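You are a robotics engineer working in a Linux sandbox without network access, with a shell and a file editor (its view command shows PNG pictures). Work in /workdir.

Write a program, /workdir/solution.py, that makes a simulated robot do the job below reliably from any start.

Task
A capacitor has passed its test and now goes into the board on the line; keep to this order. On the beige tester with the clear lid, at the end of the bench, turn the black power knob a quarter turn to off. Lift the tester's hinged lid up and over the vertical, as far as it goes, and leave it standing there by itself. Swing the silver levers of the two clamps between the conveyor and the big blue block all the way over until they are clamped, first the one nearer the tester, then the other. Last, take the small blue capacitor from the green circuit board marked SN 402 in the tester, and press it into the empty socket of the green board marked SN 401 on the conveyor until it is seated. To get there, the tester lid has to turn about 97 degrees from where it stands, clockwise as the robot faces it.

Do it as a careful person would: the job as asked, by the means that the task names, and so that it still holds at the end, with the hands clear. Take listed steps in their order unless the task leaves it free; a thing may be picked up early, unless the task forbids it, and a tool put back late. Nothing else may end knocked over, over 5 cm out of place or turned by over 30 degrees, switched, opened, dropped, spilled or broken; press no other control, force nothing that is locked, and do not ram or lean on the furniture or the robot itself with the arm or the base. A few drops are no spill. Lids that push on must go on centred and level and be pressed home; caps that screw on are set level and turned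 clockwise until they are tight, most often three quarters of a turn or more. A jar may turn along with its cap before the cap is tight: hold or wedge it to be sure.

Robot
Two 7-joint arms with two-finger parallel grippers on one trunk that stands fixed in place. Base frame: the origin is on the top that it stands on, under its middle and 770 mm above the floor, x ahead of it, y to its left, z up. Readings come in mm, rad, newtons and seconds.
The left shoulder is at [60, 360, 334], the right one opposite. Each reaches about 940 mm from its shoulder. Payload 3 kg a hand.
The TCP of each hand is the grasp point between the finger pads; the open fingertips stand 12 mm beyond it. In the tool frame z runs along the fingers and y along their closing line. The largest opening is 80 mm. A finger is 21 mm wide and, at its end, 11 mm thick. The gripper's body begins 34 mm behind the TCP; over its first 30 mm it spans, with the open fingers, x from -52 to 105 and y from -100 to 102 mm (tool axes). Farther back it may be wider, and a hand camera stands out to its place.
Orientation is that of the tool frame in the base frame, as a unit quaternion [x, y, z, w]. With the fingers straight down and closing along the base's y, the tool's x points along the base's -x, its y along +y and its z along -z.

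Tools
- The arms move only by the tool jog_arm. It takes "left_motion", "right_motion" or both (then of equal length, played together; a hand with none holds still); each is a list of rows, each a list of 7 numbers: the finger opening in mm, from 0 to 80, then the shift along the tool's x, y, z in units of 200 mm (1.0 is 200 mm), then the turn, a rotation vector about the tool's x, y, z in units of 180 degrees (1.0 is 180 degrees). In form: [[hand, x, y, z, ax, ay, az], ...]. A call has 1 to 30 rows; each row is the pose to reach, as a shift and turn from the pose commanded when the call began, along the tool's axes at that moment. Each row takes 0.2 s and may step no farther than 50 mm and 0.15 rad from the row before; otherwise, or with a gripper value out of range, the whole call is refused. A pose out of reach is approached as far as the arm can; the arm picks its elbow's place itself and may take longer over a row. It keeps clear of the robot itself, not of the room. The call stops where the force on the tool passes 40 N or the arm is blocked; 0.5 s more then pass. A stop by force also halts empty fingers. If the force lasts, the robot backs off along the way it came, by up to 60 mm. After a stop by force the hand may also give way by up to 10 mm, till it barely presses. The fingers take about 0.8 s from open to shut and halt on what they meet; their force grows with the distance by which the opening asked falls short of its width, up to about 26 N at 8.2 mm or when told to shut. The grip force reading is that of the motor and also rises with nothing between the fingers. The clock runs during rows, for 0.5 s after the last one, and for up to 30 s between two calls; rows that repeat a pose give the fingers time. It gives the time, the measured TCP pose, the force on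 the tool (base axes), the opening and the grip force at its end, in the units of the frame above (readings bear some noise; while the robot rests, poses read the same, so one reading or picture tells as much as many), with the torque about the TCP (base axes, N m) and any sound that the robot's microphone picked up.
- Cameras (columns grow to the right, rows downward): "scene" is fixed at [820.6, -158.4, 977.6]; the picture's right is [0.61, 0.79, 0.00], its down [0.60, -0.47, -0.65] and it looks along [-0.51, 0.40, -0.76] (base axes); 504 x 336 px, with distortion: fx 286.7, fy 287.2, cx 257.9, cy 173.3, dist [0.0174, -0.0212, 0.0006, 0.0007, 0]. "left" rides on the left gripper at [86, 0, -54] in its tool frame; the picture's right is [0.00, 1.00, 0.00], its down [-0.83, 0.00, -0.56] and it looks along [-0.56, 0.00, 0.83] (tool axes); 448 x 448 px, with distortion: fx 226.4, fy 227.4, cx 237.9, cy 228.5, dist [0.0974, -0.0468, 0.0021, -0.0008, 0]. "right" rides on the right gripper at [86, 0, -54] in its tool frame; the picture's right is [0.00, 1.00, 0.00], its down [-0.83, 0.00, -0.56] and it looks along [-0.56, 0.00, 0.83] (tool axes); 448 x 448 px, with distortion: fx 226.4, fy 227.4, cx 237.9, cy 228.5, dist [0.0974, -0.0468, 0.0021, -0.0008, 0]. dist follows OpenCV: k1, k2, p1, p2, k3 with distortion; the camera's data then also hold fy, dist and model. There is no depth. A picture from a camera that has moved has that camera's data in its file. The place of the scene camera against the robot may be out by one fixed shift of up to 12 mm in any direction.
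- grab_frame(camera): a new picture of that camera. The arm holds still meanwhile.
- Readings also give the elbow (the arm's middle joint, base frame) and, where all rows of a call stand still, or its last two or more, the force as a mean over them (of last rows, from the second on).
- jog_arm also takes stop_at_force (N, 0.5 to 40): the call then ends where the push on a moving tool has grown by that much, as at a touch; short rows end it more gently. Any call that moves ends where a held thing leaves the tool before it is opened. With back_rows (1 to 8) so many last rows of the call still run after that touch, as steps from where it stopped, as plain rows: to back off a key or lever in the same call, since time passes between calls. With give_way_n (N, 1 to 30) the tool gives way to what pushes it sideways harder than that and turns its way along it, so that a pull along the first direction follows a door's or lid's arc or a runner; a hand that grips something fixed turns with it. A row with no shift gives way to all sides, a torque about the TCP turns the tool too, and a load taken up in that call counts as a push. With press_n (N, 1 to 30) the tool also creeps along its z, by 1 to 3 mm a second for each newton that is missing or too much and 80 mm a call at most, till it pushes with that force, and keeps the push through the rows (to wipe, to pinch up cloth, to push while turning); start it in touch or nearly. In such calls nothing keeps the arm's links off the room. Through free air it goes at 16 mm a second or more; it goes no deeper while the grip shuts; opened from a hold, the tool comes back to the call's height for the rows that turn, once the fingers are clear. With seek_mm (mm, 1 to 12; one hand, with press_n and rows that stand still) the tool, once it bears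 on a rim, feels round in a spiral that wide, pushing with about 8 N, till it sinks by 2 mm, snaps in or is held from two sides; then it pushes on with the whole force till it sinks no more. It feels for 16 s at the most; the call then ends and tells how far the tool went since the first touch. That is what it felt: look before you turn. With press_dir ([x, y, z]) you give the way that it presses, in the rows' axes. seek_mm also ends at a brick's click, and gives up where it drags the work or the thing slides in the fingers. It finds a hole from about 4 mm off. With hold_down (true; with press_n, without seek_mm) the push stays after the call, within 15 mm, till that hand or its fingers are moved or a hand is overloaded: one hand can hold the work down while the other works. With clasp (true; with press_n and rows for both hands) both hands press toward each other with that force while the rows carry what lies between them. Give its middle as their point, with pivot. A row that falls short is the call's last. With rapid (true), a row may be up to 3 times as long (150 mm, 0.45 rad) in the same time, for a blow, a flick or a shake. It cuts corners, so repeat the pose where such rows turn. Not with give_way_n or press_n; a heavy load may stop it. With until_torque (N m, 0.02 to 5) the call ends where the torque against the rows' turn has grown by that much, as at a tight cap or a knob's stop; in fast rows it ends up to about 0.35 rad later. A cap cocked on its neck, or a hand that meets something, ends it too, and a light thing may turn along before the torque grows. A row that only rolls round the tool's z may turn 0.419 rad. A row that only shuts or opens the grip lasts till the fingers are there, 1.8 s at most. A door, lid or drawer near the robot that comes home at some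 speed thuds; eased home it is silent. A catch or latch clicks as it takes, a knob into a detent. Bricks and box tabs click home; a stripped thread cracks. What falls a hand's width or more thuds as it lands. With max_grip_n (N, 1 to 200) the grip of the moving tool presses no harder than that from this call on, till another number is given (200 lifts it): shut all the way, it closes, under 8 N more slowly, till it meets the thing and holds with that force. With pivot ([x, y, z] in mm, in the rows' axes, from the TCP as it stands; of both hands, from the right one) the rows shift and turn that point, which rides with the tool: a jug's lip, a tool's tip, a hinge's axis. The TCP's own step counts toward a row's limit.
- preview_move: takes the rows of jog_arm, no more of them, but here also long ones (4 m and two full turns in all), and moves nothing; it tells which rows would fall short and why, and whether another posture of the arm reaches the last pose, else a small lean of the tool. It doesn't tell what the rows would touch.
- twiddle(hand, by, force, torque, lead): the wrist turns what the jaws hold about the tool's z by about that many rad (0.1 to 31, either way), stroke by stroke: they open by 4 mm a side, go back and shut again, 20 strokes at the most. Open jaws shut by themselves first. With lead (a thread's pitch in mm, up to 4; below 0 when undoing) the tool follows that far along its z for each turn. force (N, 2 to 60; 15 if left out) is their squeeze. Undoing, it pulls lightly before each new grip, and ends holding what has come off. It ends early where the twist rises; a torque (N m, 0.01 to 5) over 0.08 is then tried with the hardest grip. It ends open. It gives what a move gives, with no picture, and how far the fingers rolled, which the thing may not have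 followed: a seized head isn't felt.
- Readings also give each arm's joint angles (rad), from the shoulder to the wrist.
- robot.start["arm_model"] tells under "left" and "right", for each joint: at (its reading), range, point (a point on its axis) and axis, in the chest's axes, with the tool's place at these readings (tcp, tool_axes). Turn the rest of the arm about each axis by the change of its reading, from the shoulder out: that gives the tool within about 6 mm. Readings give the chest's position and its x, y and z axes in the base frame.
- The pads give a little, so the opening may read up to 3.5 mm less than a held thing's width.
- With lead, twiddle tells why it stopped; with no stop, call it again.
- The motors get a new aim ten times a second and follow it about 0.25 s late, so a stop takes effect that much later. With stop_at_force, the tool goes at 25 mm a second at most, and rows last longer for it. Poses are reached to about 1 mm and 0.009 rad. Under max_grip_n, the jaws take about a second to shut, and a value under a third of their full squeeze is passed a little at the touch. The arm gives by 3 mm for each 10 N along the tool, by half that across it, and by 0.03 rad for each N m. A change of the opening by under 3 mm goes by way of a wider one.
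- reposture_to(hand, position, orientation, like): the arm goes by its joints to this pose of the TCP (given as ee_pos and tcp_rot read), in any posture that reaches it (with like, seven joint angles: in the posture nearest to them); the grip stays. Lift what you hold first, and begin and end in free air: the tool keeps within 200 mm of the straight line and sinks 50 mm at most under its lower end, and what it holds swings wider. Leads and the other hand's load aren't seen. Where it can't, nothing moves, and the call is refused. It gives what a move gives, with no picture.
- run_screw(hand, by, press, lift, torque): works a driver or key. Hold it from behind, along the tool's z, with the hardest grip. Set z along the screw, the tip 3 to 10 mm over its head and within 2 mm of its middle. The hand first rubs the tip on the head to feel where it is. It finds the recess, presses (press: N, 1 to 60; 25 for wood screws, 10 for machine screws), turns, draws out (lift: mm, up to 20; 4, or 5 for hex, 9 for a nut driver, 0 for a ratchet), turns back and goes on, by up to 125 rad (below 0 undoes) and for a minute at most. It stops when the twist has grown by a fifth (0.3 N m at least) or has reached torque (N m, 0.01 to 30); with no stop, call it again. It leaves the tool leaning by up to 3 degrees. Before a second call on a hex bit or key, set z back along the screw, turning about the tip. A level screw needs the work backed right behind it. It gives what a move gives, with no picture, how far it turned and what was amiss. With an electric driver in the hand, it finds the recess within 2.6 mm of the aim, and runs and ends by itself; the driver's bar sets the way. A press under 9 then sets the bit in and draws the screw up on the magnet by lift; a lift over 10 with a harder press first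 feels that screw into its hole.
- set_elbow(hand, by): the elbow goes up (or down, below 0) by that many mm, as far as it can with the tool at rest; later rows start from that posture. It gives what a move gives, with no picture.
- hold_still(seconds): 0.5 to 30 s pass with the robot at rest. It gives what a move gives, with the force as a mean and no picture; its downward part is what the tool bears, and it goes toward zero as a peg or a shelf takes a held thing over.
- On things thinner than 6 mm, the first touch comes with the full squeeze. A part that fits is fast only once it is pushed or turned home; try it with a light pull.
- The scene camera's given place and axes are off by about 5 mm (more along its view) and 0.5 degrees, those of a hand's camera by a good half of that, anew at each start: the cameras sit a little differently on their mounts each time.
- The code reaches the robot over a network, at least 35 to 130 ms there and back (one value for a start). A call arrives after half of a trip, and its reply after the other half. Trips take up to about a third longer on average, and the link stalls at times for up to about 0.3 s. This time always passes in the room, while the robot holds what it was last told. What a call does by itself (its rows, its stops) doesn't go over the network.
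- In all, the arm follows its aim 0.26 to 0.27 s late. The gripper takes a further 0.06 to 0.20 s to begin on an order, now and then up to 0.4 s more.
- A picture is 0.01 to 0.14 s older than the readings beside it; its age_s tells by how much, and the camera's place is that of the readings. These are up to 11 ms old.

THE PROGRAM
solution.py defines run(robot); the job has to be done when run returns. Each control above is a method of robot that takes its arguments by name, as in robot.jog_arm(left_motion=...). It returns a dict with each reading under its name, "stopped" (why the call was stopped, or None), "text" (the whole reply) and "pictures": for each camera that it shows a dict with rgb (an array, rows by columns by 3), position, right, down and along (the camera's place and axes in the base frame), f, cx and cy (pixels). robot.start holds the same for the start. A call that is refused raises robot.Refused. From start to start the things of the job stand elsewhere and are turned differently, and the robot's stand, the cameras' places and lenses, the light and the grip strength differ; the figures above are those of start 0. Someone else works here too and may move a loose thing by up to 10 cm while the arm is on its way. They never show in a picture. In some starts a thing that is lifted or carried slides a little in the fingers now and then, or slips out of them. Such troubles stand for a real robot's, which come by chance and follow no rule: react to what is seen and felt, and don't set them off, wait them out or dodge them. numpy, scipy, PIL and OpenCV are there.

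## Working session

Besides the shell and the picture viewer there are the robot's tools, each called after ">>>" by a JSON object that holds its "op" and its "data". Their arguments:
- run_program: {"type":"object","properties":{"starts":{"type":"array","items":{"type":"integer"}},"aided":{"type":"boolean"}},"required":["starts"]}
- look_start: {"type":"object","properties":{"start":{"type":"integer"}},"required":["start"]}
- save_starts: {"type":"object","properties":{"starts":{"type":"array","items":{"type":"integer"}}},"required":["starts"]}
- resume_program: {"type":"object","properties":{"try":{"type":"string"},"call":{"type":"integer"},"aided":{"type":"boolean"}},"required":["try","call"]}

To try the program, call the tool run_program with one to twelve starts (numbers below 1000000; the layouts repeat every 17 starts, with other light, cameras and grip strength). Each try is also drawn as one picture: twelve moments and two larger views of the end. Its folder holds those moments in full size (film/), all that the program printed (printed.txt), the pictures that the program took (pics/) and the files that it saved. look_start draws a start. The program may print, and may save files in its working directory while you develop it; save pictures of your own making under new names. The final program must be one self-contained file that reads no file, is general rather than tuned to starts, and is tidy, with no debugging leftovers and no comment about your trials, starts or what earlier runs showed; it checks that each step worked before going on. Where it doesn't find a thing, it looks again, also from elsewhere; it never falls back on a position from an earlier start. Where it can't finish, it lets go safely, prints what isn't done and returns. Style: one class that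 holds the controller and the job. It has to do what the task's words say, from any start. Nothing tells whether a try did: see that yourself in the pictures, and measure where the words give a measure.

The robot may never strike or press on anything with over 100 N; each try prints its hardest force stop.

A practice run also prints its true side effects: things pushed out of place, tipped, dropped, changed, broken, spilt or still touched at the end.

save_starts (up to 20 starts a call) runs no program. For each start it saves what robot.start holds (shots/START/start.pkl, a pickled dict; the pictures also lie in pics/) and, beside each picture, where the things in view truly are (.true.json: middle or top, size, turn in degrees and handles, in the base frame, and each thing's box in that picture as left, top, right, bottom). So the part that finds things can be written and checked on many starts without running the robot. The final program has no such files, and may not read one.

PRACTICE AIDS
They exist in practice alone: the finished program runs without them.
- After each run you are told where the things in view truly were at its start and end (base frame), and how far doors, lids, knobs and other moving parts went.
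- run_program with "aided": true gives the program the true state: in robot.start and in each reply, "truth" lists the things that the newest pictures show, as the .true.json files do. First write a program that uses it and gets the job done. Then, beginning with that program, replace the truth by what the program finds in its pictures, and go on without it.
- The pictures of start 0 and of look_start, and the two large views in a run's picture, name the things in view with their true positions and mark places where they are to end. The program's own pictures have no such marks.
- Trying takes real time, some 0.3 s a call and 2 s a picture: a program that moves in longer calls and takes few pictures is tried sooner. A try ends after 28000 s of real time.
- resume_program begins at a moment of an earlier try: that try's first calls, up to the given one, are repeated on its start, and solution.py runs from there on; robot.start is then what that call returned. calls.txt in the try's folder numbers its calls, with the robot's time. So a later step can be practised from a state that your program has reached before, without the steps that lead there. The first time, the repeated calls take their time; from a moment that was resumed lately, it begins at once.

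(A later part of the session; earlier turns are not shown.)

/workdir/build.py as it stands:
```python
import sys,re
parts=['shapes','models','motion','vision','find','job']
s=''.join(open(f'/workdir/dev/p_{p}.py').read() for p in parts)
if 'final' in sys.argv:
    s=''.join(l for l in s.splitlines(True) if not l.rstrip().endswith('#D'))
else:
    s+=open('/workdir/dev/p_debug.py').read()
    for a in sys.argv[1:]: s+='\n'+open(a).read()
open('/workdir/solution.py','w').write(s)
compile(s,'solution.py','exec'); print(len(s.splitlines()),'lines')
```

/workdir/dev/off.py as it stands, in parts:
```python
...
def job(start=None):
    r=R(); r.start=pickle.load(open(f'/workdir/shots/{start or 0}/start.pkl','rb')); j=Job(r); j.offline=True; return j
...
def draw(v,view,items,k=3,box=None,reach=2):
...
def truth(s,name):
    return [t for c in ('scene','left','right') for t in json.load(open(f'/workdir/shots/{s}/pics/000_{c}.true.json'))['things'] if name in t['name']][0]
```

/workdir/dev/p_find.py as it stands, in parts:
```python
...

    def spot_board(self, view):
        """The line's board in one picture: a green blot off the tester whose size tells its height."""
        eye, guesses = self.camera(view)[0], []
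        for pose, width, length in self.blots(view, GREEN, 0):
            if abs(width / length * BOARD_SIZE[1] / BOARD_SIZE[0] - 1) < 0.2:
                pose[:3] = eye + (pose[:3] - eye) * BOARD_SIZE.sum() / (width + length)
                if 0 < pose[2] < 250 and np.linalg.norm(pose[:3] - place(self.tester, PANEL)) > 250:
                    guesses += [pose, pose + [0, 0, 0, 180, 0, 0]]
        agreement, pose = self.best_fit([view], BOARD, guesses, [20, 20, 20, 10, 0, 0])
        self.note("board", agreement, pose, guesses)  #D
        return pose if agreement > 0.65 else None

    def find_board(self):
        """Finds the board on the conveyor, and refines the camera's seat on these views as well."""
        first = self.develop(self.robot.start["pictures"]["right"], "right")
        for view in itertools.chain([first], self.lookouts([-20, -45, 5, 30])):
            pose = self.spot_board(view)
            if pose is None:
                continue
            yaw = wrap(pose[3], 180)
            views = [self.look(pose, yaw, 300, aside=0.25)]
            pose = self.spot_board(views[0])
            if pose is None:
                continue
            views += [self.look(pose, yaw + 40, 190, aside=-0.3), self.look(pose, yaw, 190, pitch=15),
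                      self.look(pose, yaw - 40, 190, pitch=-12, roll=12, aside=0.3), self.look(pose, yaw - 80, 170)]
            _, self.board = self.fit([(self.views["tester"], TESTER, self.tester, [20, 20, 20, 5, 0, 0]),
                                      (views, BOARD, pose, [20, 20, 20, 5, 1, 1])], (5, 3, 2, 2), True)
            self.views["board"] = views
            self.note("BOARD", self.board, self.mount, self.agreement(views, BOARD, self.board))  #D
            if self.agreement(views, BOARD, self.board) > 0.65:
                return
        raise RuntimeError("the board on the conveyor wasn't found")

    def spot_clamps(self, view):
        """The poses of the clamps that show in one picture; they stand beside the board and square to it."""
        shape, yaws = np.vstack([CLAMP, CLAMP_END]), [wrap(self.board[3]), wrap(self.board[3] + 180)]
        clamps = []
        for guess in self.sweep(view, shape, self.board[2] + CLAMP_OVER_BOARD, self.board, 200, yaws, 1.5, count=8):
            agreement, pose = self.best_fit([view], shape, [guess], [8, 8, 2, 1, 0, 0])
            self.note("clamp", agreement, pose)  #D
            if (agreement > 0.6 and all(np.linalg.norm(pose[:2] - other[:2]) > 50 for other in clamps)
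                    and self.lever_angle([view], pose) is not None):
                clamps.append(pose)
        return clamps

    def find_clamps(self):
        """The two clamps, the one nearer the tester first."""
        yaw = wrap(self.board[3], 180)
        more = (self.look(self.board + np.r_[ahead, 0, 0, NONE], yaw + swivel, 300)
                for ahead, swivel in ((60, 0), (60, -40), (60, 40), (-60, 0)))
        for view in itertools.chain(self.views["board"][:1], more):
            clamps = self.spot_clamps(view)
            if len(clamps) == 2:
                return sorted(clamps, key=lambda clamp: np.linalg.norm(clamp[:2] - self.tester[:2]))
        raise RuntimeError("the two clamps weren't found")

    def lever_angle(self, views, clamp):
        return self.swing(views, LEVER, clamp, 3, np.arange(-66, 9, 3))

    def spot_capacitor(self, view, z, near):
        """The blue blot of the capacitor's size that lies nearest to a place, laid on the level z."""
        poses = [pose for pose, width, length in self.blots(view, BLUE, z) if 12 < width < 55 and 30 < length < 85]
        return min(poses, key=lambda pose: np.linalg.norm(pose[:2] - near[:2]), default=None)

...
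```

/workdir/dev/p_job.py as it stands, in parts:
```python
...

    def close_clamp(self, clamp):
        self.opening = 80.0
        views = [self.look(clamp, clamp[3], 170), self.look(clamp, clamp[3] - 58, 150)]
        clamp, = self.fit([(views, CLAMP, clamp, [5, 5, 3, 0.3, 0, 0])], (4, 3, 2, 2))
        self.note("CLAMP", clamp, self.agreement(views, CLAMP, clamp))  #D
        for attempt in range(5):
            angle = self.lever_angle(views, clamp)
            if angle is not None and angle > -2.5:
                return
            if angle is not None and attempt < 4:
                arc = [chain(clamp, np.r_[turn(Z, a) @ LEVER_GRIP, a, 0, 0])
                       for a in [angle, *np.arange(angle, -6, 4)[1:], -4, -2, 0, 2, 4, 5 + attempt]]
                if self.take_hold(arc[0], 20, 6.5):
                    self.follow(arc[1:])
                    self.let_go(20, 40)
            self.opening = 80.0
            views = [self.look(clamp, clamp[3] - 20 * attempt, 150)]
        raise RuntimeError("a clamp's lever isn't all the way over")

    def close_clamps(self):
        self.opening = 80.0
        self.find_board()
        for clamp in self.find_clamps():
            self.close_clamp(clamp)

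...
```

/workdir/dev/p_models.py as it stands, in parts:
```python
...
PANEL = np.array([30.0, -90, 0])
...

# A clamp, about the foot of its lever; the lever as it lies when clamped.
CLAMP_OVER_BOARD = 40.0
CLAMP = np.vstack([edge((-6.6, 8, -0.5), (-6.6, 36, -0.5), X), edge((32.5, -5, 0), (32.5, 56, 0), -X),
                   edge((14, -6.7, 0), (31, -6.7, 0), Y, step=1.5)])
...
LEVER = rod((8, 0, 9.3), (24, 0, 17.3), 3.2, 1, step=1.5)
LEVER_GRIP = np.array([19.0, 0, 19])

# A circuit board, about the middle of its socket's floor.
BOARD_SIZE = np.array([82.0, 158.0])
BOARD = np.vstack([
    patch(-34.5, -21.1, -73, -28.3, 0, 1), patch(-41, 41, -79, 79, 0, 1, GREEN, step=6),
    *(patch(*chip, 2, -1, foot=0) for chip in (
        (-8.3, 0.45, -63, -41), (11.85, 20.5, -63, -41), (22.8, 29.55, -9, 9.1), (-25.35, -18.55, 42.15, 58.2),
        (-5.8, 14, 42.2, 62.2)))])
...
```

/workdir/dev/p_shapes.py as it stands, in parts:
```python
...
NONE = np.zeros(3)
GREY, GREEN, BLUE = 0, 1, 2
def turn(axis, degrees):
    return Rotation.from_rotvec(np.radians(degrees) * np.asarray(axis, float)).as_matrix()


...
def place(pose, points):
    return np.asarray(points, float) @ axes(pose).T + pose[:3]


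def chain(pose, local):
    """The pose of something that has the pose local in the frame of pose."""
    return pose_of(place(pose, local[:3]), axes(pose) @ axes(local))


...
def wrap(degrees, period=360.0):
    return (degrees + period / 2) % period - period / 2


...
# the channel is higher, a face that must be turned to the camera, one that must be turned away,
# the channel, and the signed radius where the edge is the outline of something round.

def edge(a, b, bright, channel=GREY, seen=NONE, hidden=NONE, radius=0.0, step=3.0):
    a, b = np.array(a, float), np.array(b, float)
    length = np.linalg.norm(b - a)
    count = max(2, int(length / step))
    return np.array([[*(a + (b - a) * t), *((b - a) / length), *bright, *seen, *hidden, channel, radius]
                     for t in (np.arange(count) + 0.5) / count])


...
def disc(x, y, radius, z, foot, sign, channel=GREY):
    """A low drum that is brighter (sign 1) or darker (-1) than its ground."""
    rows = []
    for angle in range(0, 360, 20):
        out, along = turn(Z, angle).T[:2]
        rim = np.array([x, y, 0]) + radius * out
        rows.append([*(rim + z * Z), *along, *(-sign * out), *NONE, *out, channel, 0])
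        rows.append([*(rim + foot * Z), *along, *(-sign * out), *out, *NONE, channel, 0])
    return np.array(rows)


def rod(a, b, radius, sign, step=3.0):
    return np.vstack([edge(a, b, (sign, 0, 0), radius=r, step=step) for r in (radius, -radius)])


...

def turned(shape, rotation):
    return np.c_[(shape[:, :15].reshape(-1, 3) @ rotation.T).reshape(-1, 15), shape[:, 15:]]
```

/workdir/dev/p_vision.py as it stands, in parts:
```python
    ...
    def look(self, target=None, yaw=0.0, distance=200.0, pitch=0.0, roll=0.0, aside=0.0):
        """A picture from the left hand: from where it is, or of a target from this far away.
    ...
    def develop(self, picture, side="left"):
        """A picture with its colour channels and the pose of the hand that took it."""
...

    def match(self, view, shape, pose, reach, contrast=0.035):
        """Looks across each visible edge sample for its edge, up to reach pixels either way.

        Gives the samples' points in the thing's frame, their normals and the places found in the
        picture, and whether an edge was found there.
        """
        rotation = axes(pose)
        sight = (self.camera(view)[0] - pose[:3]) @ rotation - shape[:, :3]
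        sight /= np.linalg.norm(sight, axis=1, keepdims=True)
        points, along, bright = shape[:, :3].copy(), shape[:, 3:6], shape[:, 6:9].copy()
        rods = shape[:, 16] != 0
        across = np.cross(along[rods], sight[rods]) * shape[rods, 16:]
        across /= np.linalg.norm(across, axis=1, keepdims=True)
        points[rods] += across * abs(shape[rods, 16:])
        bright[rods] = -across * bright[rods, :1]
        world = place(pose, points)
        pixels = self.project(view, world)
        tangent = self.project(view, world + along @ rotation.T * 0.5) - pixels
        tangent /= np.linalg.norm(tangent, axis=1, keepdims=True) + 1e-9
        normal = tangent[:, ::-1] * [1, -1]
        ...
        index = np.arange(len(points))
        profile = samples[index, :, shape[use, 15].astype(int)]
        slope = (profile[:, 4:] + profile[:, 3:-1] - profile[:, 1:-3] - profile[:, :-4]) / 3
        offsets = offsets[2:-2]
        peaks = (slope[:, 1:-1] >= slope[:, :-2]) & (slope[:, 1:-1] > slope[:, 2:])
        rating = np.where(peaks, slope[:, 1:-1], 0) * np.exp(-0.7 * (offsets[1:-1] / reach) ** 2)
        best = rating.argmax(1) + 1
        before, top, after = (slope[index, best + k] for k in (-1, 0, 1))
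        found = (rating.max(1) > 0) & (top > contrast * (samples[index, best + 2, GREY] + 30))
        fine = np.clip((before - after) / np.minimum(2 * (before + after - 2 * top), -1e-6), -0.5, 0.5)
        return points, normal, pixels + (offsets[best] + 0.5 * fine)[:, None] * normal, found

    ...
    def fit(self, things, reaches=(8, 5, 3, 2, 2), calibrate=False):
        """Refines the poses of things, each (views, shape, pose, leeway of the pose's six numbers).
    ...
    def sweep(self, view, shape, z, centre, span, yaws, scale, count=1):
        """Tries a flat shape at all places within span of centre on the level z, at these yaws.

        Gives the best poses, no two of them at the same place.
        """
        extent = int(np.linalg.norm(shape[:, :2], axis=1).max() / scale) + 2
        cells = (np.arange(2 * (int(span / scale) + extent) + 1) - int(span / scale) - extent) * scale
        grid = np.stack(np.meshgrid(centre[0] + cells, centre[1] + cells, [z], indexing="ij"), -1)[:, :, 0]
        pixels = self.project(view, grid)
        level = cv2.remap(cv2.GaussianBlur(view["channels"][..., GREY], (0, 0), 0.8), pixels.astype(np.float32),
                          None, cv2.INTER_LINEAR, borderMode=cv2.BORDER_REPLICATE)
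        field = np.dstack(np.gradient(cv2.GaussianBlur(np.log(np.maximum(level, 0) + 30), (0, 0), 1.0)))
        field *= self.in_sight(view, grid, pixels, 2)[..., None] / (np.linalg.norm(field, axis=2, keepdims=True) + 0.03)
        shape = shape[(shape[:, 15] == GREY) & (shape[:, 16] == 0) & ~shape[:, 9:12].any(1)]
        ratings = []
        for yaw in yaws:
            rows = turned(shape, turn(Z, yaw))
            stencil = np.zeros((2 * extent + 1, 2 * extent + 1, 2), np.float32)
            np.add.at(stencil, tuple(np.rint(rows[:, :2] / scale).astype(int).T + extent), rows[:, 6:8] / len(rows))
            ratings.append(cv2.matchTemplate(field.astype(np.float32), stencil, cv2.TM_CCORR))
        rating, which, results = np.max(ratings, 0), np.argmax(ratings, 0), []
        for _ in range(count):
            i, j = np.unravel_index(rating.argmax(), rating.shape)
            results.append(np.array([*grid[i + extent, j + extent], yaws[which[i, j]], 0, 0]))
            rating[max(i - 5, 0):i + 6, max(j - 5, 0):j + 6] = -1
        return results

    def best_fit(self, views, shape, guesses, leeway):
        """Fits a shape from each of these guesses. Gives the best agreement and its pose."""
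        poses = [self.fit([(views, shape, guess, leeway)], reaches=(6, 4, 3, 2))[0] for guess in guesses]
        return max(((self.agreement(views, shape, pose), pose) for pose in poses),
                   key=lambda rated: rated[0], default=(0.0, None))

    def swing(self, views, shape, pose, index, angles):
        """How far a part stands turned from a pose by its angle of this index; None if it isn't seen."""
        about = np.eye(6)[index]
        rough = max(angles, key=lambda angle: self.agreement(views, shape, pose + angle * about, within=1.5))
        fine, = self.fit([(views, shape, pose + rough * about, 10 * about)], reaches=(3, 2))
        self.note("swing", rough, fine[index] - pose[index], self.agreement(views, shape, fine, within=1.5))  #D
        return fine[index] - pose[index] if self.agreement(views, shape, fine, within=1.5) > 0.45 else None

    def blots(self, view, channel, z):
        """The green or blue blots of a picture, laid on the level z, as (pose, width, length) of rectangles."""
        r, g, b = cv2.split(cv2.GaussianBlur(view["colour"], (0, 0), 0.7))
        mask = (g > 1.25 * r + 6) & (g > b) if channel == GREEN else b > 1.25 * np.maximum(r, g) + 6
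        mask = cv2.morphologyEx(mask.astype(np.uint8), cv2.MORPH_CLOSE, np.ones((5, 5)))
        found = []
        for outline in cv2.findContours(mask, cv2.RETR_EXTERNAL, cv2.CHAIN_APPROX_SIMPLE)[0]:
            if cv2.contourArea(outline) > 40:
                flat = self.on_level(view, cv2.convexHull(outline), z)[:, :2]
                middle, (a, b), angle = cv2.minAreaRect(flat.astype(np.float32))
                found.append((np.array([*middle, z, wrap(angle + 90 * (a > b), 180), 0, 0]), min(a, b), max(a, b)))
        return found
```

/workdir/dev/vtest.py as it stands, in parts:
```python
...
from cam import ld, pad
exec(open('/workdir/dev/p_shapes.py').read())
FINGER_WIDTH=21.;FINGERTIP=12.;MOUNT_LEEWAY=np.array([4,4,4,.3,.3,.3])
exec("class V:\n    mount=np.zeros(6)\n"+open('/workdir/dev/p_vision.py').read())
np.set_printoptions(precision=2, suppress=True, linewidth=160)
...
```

View /workdir/v/s.png

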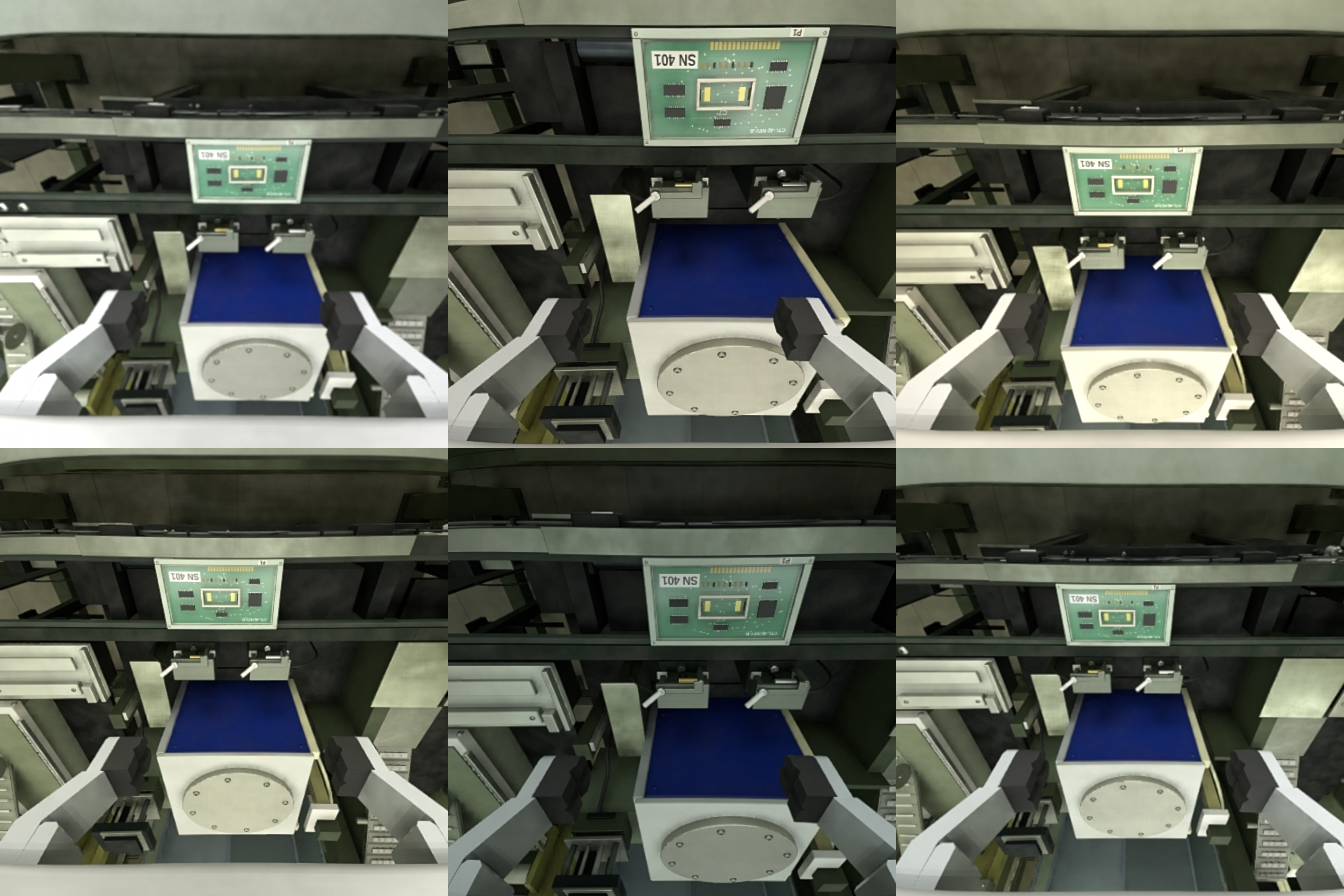

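```bash
cd /workdir; python3 - <<'E'
import re
p='/workdir/dev/p_shapes.py'; s=open(p).read()
s=s.replace("# the channel, and the signed radius where the edge is the outline of something round.","# the channel, the signed radius where the edge is the outline of something round, and the least\n# contrast that counts as that edge.\nFAINT = 0.035\n")
s=s.replace("*bright, *seen, *hidden, channel, radius]","*bright, *seen, *hidden, channel, radius, FAINT]")
s=s.replace("*NONE, *out, channel, 0]","*NONE, *out, channel, 0, FAINT]").replace("*out, *NONE, channel, 0]","*out, *NONE, channel, 0, FAINT]")
s=s.replace("def turned(",'''def stark(shape, contrast):
    return np.c_[shape[:, :17], np.full(len(shape), contrast)]


def turned(''')
open(p,'w').write(s)
p='/workdir/dev/p_vision.py'; s=open(p).read()
s=s.replace("reach, contrast=0.035)","reach)").replace("top > contrast * (","top > shape[use, 17] * (").replace("shape[rods, 16:]","shape[rods, 16:17]")
s=s.replace("keepdims=True) + 0.03)","keepdims=True) + shape[0, 17])")
open(p,'w').write(s)
p='/workdir/dev/p_models.py'; s=open(p).read()
a=s.index('CLAMP = '); b=s.index('LEVER_GRIP')
s=s[:a]+'''CLAMP = stark(np.vstack([edge((-6.6, 8, -0.5), (-6.6, 36, -0.5), X), edge((32.5, -5, 0), (32.5, 56, 0), -X),
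                         edge((14, -6.7, 0), (31, -6.7, 0), Y, step=1.5)]), 0.15)
CLAMP_END = stark(edge((-5, 58.9, 0), (31, 58.9, 0), -Y), 0.15)
LEVER = stark(rod((8, 0, 9.3), (24, 0, 17.3), 3.2, 1, step=1.5), 0.06)
'''+s[b:]
s=s.replace("BOARD_SIZE = np.array([82.0, 158.0])\n","")
open(p,'w').write(s)
p='/workdir/dev/p_find.py'; s=open(p).read()
a=s.index('    def spot_board'); b=s.index('    def find_board')
s=s[:a]+'''    def spot_board(self, view):
        """The line's board in one picture: it is tried at different heights round the green that is off the tester."""
        guesses = []
        for z in range(120, 201, 20):
            green = [(length, pose) for pose, _, length in self.blots(view, GREEN, z)
                     if np.linalg.norm(pose[:2] - place(self.tester, PANEL)[:2]) > 300]
            if green:
                middle = max(green, key=lambda blot: blot[0])[1]
                guesses += self.sweep(view, BOARD, z, middle, 70, np.arange(-180, 180, 4), 2)
        agreement, pose = self.best_fit([view], BOARD, guesses, [20, 20, 20, 10, 0, 0])
        self.note("board", agreement, pose)  #D
        return pose if agreement > 0.65 else None

'''+s[b:]
s=s.replace("[8, 8, 2, 1, 0, 0]","[8, 8, 0, 0, 0, 0]")
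s=s.replace("agreement, pose = self.best_fit([view], shape, [guess]","agreement, pose = self.best_fit([view], shape, [guess]")
open(p,'w').write(s)
p='/workdir/dev/p_vision.py'; s=open(p).read()
s=s.replace("(g > 1.25 * r + 6) & (g > b)","(g > 1.15 * r + 6) & (g > b) & (b > r)")
open(p,'w').write(s)
E
python3 build.py
cat > /tmp/r.py <<'E'
exec(open('/workdir/dev/off.py').read())
for s in range(17):
    j=job(s); j.note=lambda *a:L.append(a); L=[]
    j.tester=np.r_[truth(s,'switch')['pivot'],NONE]; t=time.time()
    w=j.develop(j.robot.start['pictures']['right'],'right'); b=j.spot_board(w)
    print(s,'%.1f'%(time.time()-t),'B %.2f'%L[0][1],None if b is None else b[:4]-[*truth(s,'401 socket')['top'],0],end=' ')
    if b is not None:
        j.board=b; C=j.spot_clamps(w); print([(c[:4]-b[:4]).round().astype(int).tolist() for c in C],[l[0][0]+str(round(float(l[1] if l[0]=='clamp' else l[3]),2)) for l in L[1:]])
    else: print()
E
python3 /tmp/r.py
```

```text
712 lines
0 2.6 B 0.94 [ 0.02 -0.44 -5.14  0.3 ] [[94, -72, 40, 0], [-28, 67, 40, -180]] ['c0.63', 's1.0', 'c0.62', 's0.27', 'c0.5', 'c0.6', 'c0.46', 'c0.71', 's1.0', 'c0.46', 'c0.5']
1 2.4 B 0.94 [ 0.35 -1.29 -6.21 -0.52] [[94, -73, 40, 0], [96, 52, 40, 0], [-25, 72, 40, 180]] ['c0.62', 's1.0', 'c0.62', 's0.27', 'c0.62', 's0.23', 'c0.65', 's1.0', 'c0.6', 'c0.69', 's1.0', 'c0.5', 'c0.46']
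2 2.4 B 0.94 [-2.22  0.44 -1.98  0.27] [[94, -73, 40, 0], [-25, 64, 40, -180], [-24, -27, 40, -180]] ['c0.77', 's1.0', 'c0.62', 's0.27', 'c0.6', 'c0.69', 's1.0', 'c0.62', 's0.5', 'c0.48', 'c0.58', 'c0.5']
3 2.2 B 0.94 [ 0.97 -0.34 -1.42  0.04] [[93, -73, 40, 0], [-27, 67, 40, -180], [-27, -23, 40, -180]] ['c0.81', 's1.0', 'c0.62', 's0.36', 'c0.6', 'c0.6', 'c0.73', 's1.0', 'c0.48', 'c0.62', 's0.55', 'c0.63', 's0.09']
4 1.8 B 0.94 [-3.55 -1.34  0.64  0.16] [[93, -73, 40, 0], [94, 53, 40, 0], [119, -21, 40, -180]] ['c0.79', 's1.0', 'c0.9', 's1.0', 'c0.62', 's0.23', 'c0.6', 'c0.6', 'c0.71', 's0.45', 'c0.5', 'c0.54']
5 2.3 B 0.94 [-2.15 -0.52 -0.04  0.09] [[93, -73, 40, 0], [119, -21, 40, -180], [95, 52, 40, 0], [-29, -21, 40, -180]] ['c0.83', 's1.0', 'c0.62', 's0.32', 'c0.69', 's0.5', 'c0.69', 's1.0', 'c0.52', 'c0.6', 'c0.5', 'c0.62', 's0.5']
6 1.7 B 0.94 [-2.45 -0.49 -1.61 -0.06] [[94, -73, 40, 0], [94, 53, 40, 0], [127, 105, 40, 180]] ['c0.62', 's1.0', 'c0.88', 's1.0', 'c0.62', 's0.27', 'c0.48', 'c0.6', 'c0.62', 's0.45', 'c0.65', 'c0.58']
7 1.8 B 0.94 [-3.27 -1.67 -5.5   0.15] [[94, 53, 40, 0], [94, -73, 40, 0], [126, 105, 40, -180], [-23, 76, 40, -180]] ['c0.87', 's1.0', 'c0.65', 's1.0', 'c0.62', 's0.32', 'c0.63', 's0.5', 'c0.58', 'c0.62', 's0.27', 'c0.71', 'c0.71', 's1.0']
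8 2.4 B 0.94 [ 1.73  0.07 -3.16  0.21] [[93, -73, 40, 0], [94, 53, 40, 0], [119, 105, 40, -180]] ['c0.83', 's1.0', 'c0.83', 's1.0', 'c0.62', 's0.36', 'c0.81', 's0.41', 'c0.69', 's0.5', 'c0.6', 'c0.63', 'c0.62', 's0.36']
9 2.6 B 0.94 [-0.9  -0.65 -1.55 -0.18] [[94, -73, 40, 0], [-26, 70, 40, 180], [95, 41, 40, 0], [127, 105, 40, 180]] ['c0.75', 's1.0', 'c0.62', 's0.27', 'c0.6', 'c0.71', 's1.0', 'c0.65', 's0.77', 'c0.81', 'c0.6', 'c0.62', 's0.5']
10 2.6 B 0.93 [-2.35 -1.4   5.01  0.02] [[93, -73, 40, 0], [94, 44, 40, 0], [118, -21, 40, -180]] ['c0.79', 's1.0', 'c0.62', 's0.32', 'c0.6', 'c0.6', 'c0.52', 'c0.5', 'c0.62', 's0.68', 'c0.73', 's0.45']
11 2.6 B 0.94 [ 0.28  0.39 -1.   -0.28] [[94, -73, 40, 0], [95, 52, 40, 0], [121, 104, 40, 180], [-25, 77, 40, 180], [119, -21, 40, 180]] ['c0.73', 's1.0', 'c0.81', 's1.0', 'c0.62', 's0.27', 'c0.65', 's0.5', 'c0.71', 's1.0', 'c0.62', 's0.32', 'c0.65', 's0.45', 'c0.63']
12 2.5 B 0.94 [ 0.17 -2.36 -3.42 -0.42] [[93, -73, 40, 0], [118, -21, 40, 180], [-31, 75, 40, 180], [-32, -20, 40, 180]] ['c0.73', 's1.0', 'c0.62', 's0.27', 'c0.65', 's0.5', 'c0.71', 's1.0', 'c0.5', 'c0.62', 's0.5', 'c0.6', 'c0.58']
13 2.8 B 0.94 [-1.26  1.89  5.   -0.06] [[93, -73, 40, 0], [-26, 64, 40, 180], [118, -21, 40, 180], [-26, -27, 40, 180]] ['c0.83', 's1.0', 'c0.62', 's0.32', 'c0.6', 'c0.69', 's1.0', 'c0.75', 's0.18', 'c0.75', 's0.5', 'c0.62', 's0.5', 'c0.52']
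14 2.7 B 0.94 [-3.2  -1.17 -1.97 -0.09] [[93, -73, 40, 0], [94, 52, 40, 0], [126, 104, 40, 180], [-20, 81, 40, 180]] ['c0.79', 's1.0', 'c0.98', 's1.0', 'c0.62', 's0.27', 'c0.6', 'c0.63', 's0.5', 'c0.69', 's0.27', 'c0.73', 's0.82', 'c0.62', 's0.36']
15 2.8 B 0.94 [ 4.42 -0.67 -5.15  0.23] [[94, -73, 40, 0]] ['c0.65', 's1.0', 'c0.62', 's0.32', 'c0.52', 'c0.54', 'c0.6', 'c0.5', 'c0.62', 's0.32', 'c0.54']
16 2.3 B 0.94 [-2.9   3.37 -2.31 -0.16] [[93, -73, 40, 0], [95, 52, 40, 0], [126, 104, 40, 180], [-26, 78, 40, 180]] ['c0.81', 's1.0', 'c0.85', 's1.0', 'c0.73', 'c0.62', 's0.32', 'c0.62', 's0.5', 'c0.6', 'c0.71', 's1.0', 'c0.69', 's0.27']
```

```bash
cd /workdir; cat > /tmp/r.py <<'E'
exec(open('/workdir/dev/off.py').read())
ims=[]
for s in (0,15,13,9,4,1):
    j=job(s); j.note=lambda *a:None
    j.tester=np.r_[truth(s,'switch')['pivot'],NONE]
    w=j.develop(j.robot.start['pictures']['right'],'right'); b=j.spot_board(w)
    S=np.vstack([CLAMP,CLAMP_END,turned(LEVER,turn(Z,-58))]); it=[]
    for o in ([94,52,40],[94,-73,39]):
        a,p=j.best_fit([w],S,[chain(b,np.r_[o,NONE])],[8,8,0,0,0,0]); it.append((S,p))
    ims.append(draw(j,w,it,k=4,box=170)[170:510])
cv2.imwrite('v/s.png',np.vstack([np.hstack(ims[i:i+2]) for i in (0,2,4)]))
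E
python3 /tmp/r.py
```

```text
(no output)
```

View /workdir/v/s.png

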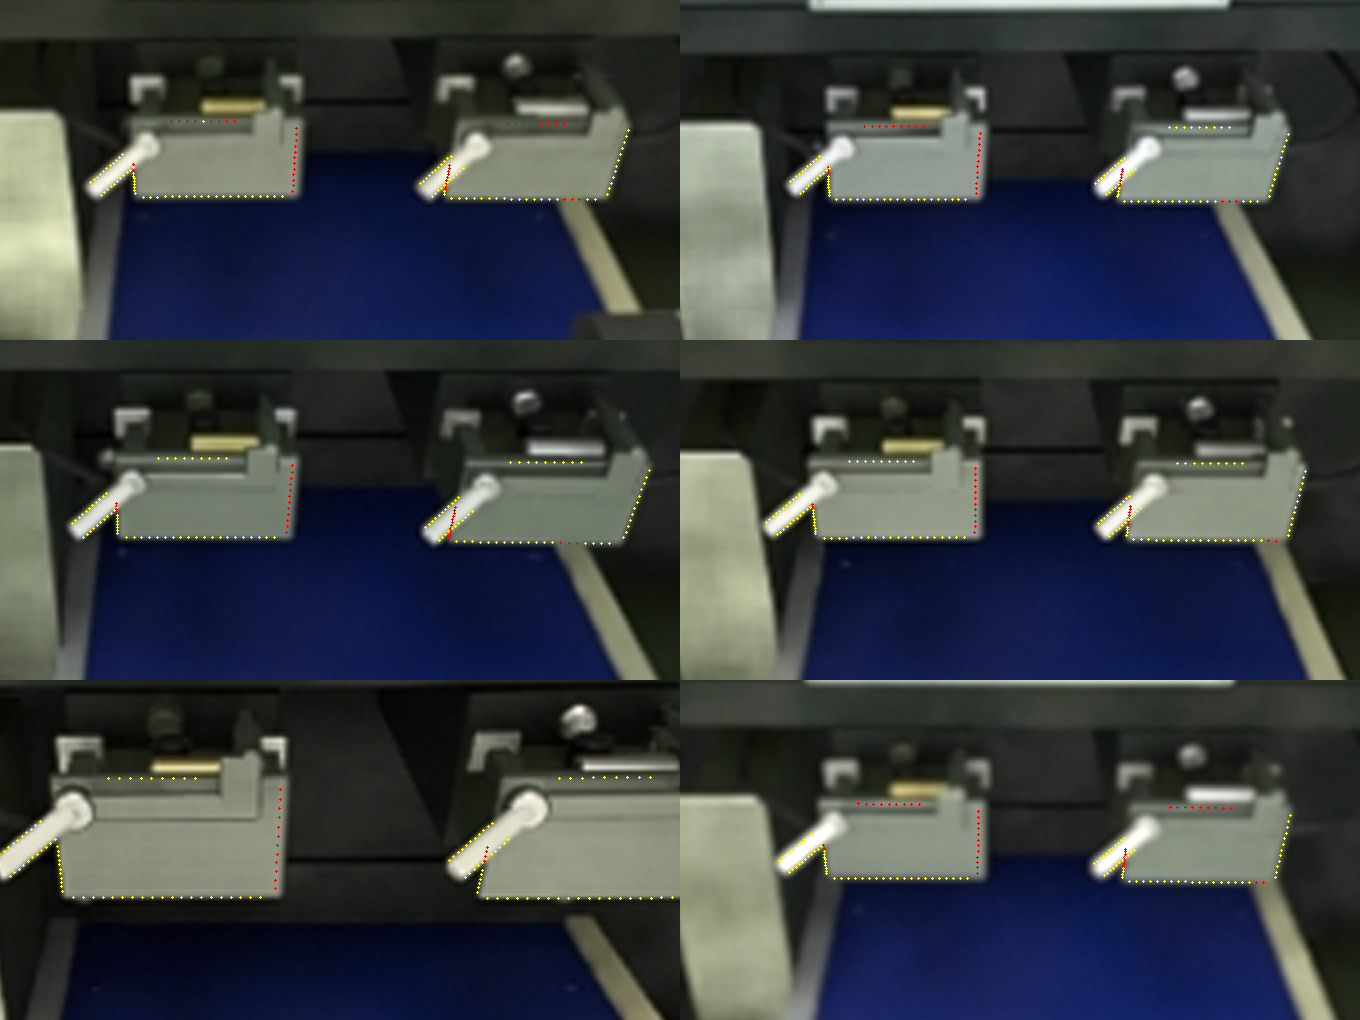

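```bash
cd /workdir; python3 - <<'E'
p='/workdir/dev/p_models.py'; s=open(p).read()
a=s.index('# A clamp, about'); b=s.index('LEVER = ')
s=s[:a]+'''# The plates of the two clamps, about the foot of one lever; a lever about its foot, as it lies when clamped.
CLAMPS_OVER_BOARD = 40.0
LEVER_FEET = np.array([[0.0, 0, 0], [0, -127.1, -1]])
CLAMPS = stark(np.vstack([
    rows for (_, y, z), length in zip(LEVER_FEET, (57.4, 60.2)) for rows in (
        edge((32.5, y - 5, z), (32.5, y + 56, z), -X), edge((16, y - 6.8, z), (31, y - 6.8, z), Y, step=1.5),
        edge((-3, y + length, z), (31, y + length, z), -Y, step=2))]), 0.15)
'''+s[b:]
open(p,'w').write(s)
p='/workdir/dev/p_find.py'; s=open(p).read()
a=s.index('    def spot_clamps'); b=s.index('    def spot_capacitor')
s=s[:a]+'''    def spot_clamps(self, view):
        z = self.board[2] + CLAMPS_OVER_BOARD
        guesses = self.sweep(view, CLAMPS, z, self.board, 220, np.arange(-180, 180, 3), 2.5, count=4)
        agreement, pose = self.best_fit([view], CLAMPS, guesses, [10, 10, 3, 5, 0, 0])
        self.note("clamps", agreement, pose)  #D
        return pose if agreement > 0.7 else None

    def find_levers(self):
        """The poses of the feet of the two clamps' levers, the one nearer the tester first."""
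        more = (self.look(self.board + np.r_[ahead, 0, 0, NONE], wrap(self.board[3], 180) + swivel, 320)
                for ahead, swivel in ((60, 0), (60, -40), (60, 40), (-60, 0)))
        for view in itertools.chain(self.views["board"][:1], more):
            pose = self.spot_clamps(view)
            if pose is None:
                continue
            middle = place(pose, LEVER_FEET.mean(0) + [15, 20, 0])
            views = [view, self.look(middle, pose[3] - 58, 190), self.look(middle, pose[3], 170)]
            pose, = self.fit([(views, CLAMPS, pose, [10, 10, 10, 5, 0, 0])], (4, 3, 2, 2))
            self.views["clamps"] = views[1:]
            self.note("CLAMPS", pose, self.agreement(views, CLAMPS, pose))  #D
            if self.agreement(views, CLAMPS, pose) > 0.65:
                feet = [chain(pose, np.r_[foot, NONE]) for foot in LEVER_FEET]
                return sorted(feet, key=lambda foot: np.linalg.norm(foot[:2] - self.tester[:2]))
        raise RuntimeError("the clamps weren't found")

'''+s[b:]
open(p,'w').write(s)
p='/workdir/dev/p_job.py'; s=open(p).read()
a=s.index('    def close_clamp(self'); b=s.index('            if angle is not None and angle > -2.5')
s=s[:a]+'''    def close_clamp(self, clamp):
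        views = self.views["clamps"]
        for attempt in range(5):
            angle = self.swing(views, LEVER, clamp, 3, np.arange(-66, 9, 3))
'''+s[b:]
s=s.replace("self.find_clamps()","self.find_levers()")
open(p,'w').write(s)
E
python3 build.py
cat > /tmp/r.py <<'E'
exec(open('/workdir/dev/off.py').read())
for s in range(17):
    j=job(s); j.note=lambda *a:L.append(a); L=[]
    j.tester=np.r_[truth(s,'switch')['pivot'],NONE]
    w=j.develop(j.robot.start['pictures']['right'],'right'); b=j.spot_board(w); t=time.time()
    j.board=b; c=j.spot_clamps(w); print(s,'%.1f'%(time.time()-t),round(L[-1][1],2),L[-1][2][:4]-b[:4],[j.swing([w],LEVER,chain(c,np.r_[f,NONE]),3,np.arange(-66,9,3)).round(1) for f in LEVER_FEET] if c is not None else '')
E
python3 /tmp/r.py
```

```text
710 lines
0 1.8 0.87 [91.93 53.39 42.55  0.14] [np.float64(-61.5), np.float64(-60.7)]
1 1.8 0.9 [92.76 52.32 43.66  0.  ] [np.float64(-63.6), np.float64(-62.2)]
2 1.7 0.83 [91.99 52.96 42.58  0.01] [np.float64(-61.8), np.float64(-60.3)]
3 1.9 0.89 [91.98 52.67 42.48 -0.11] [np.float64(-60.2), np.float64(-59.4)]
4 1.8 0.97 [92.58 52.77 41.73  0.01] [np.float64(-59.6), np.float64(-58.8)]
5 1.8 0.91 [92.7  53.05 42.24 -0.27] [np.float64(-61.3), np.float64(-59.1)]
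6 1.7 0.95 [92.08 52.94 42.46  0.29] [np.float64(-61.8), np.float64(-61.0)]
7 1.8 0.99 [92.25 53.08 43.02  0.01] [np.float64(-60.1), np.float64(-59.3)]
8 1.7 0.97 [91.62 53.4  42.93 -0.06] [np.float64(-60.7), np.float64(-59.3)]
9 1.7 0.91 [92.07 52.36 43.18  0.16] [np.float64(-61.1), np.float64(-60.8)]
10 1.1 0.89 [92.44 52.45 42.21 -0.12] [np.float64(-60.5), np.float64(-59.4)]
11 1.1 0.97 [92.56 52.74 42.97  0.1 ] [np.float64(-60.9), np.float64(-59.7)]
12 1.5 0.85 [92.87 52.41 42.45  0.13] [np.float64(-61.2), np.float64(-60.7)]
13 1.5 0.84 [91.76 52.28 42.94 -0.14] [np.float64(-61.6), np.float64(-59.7)]
14 1.1 1.0 [92.52 53.18 41.93 -0.09] [np.float64(-59.5), np.float64(-59.0)]
15 1.1 0.9 [92.15 52.92 43.46 -0.09] [np.float64(-62.3), np.float64(-60.8)]
16 1.3 0.98 [92.26 53.06 42.94 -0.16] [np.float64(-60.5), np.float64(-59.0)]
```

>>> {"op": "run_program", "data": {"starts": [0]}}

```text
start 0: the program crashed; ended at 93 s after 57 calls; force stops 1, the hardest at 45 N; side effects: tester lid is still touched; picture: runs/010_start0/film.png
truly, at the start (base frame, mm): tester power switch middle [45.0, 800.0, 70.0], turned to 90.0 degrees (shut 0.0, open 90.0); tester lid middle [200.0, 710.0, 94.0], turned to -0.0 degrees (shut 0.0, open 100.0); left swing clamp middle [664.0, 151.0, 199.0], turned to 0.0 degrees (shut 0.0, open 58.0); right swing clamp middle [664.0, 23.0, 198.0], turned to 0.0 degrees (shut 0.0, open 58.0); blue capacitor middle [60.0, 710.0, 73.0], turned -90.0 degrees; board SN 401 socket top [574.0, 74.0, 157.0], turned -90.0 degrees; circuit board middle [574.0, 74.0, 159.0], turned -90.0 degrees; board carrier middle [574.0, 74.0, 156.0], turned -90.0 degrees; circuit board middle [60.0, 710.0, 64.0], turned -90.0 degrees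; test button middle [48.0, 615.0, 65.0], slid to -0.0 (shut 0.0, open 3.0)
truly, at the end (base frame, mm): tester power switch middle [45.0, 800.0, 70.0], turned to 0.0 degrees (shut 0.0, open 90.0); tester lid middle [252.0, 710.0, 154.0], turned to 51.7 degrees (shut 0.0, open 100.0); left swing clamp middle [664.0, 151.0, 199.0], turned to 0.0 degrees (shut 0.0, open 58.0); right swing clamp middle [664.0, 23.0, 198.0], turned to 0.0 degrees (shut 0.0, open 58.0); blue capacitor middle [69.0, 711.0, 73.0], turned -86.0 degrees; board SN 401 socket top [574.0, 74.0, 157.0], turned -90.0 degrees; circuit board middle [69.0, 711.0, 64.0], turned -86.0 degrees; test button middle [48.0, 615.0, 65.0], slid to -0.0 (shut 0.0, open 3.0); board tester cord middle [207.0, 936.0, 10.0]; board carrier middle [574.0, -426.0, 156.0], turned -90.0 degrees; board tester plug middle [338.0, 980.0, 95.0], turned -90.0 degrees; small pin header middle [675.0, -358.0, 165.0], turned -115.0 degrees; small pin header middle [678.0, -382.0, 165.0], turned -68.0 degrees; small pin header middle [675.0, -430.0, 165.0], turned -74.0 degrees; small pin header middle [681.0, -406.0, 165.0], turned -71.0 degrees; lamp switch middle [330.0, -495.0, 65.0], turned to 0.0 degrees (shut 0.0, open 90.0)
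truly, parts that move: tester power switch turns from 0 (shut) to 90 (open) degrees: 90 at the start, -0 to 90 on the way, 0 at the end; tester lid turns from 0 (shut) to 100 (open) degrees: -0 at the start, -0 to 100 on the way, 51.7 at the end; left swing clamp turns from 0 (shut) to 58 (open) degrees: 0 at the start, 0 to 0 on the way, 0 at the end; right swing clamp turns from 0 (shut) to 58 (open) degrees: 0 at the start, 0 to 0 on the way, 0 at the end; test button slides from 0 (shut) to 3 (open) mm: -0 at the start, -0 to -0 on the way, -0 at the end; lamp switch turns from 0 (shut) to 90 (open) degrees: 0 at the start, 0 to 0 on the way, 0 at the end; main switch turns from 0 (shut) to 90 (open) degrees: 90 at the start, 90 to 90 on the way, 90 at the end
Traceback (most recent call last):
  File "solution.py", line 691, in run
    Job(robot).run()
    ~~~~~~~~~~~~~~^^
  File "solution.py", line 687, in run
    step()
    ~~~~^^
  File "solution.py", line 617, in open_lid
    if attempt < 4 and self.take_hold(self.lid_grip(angle), 30, 10):
                       ~~~~~~~~~~~~~~^^^^^^^^^^^^^^^^^^^^^^^^^^^^^^
  File "solution.py", line 256, in take_hold
    self.settle(above)
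    ~~~~~~~~~~~^^^^^^^
  File "solution.py", line 226, in settle
    raise RuntimeError("the hand can't get to its place")
RuntimeError: the hand can't get to its place
```

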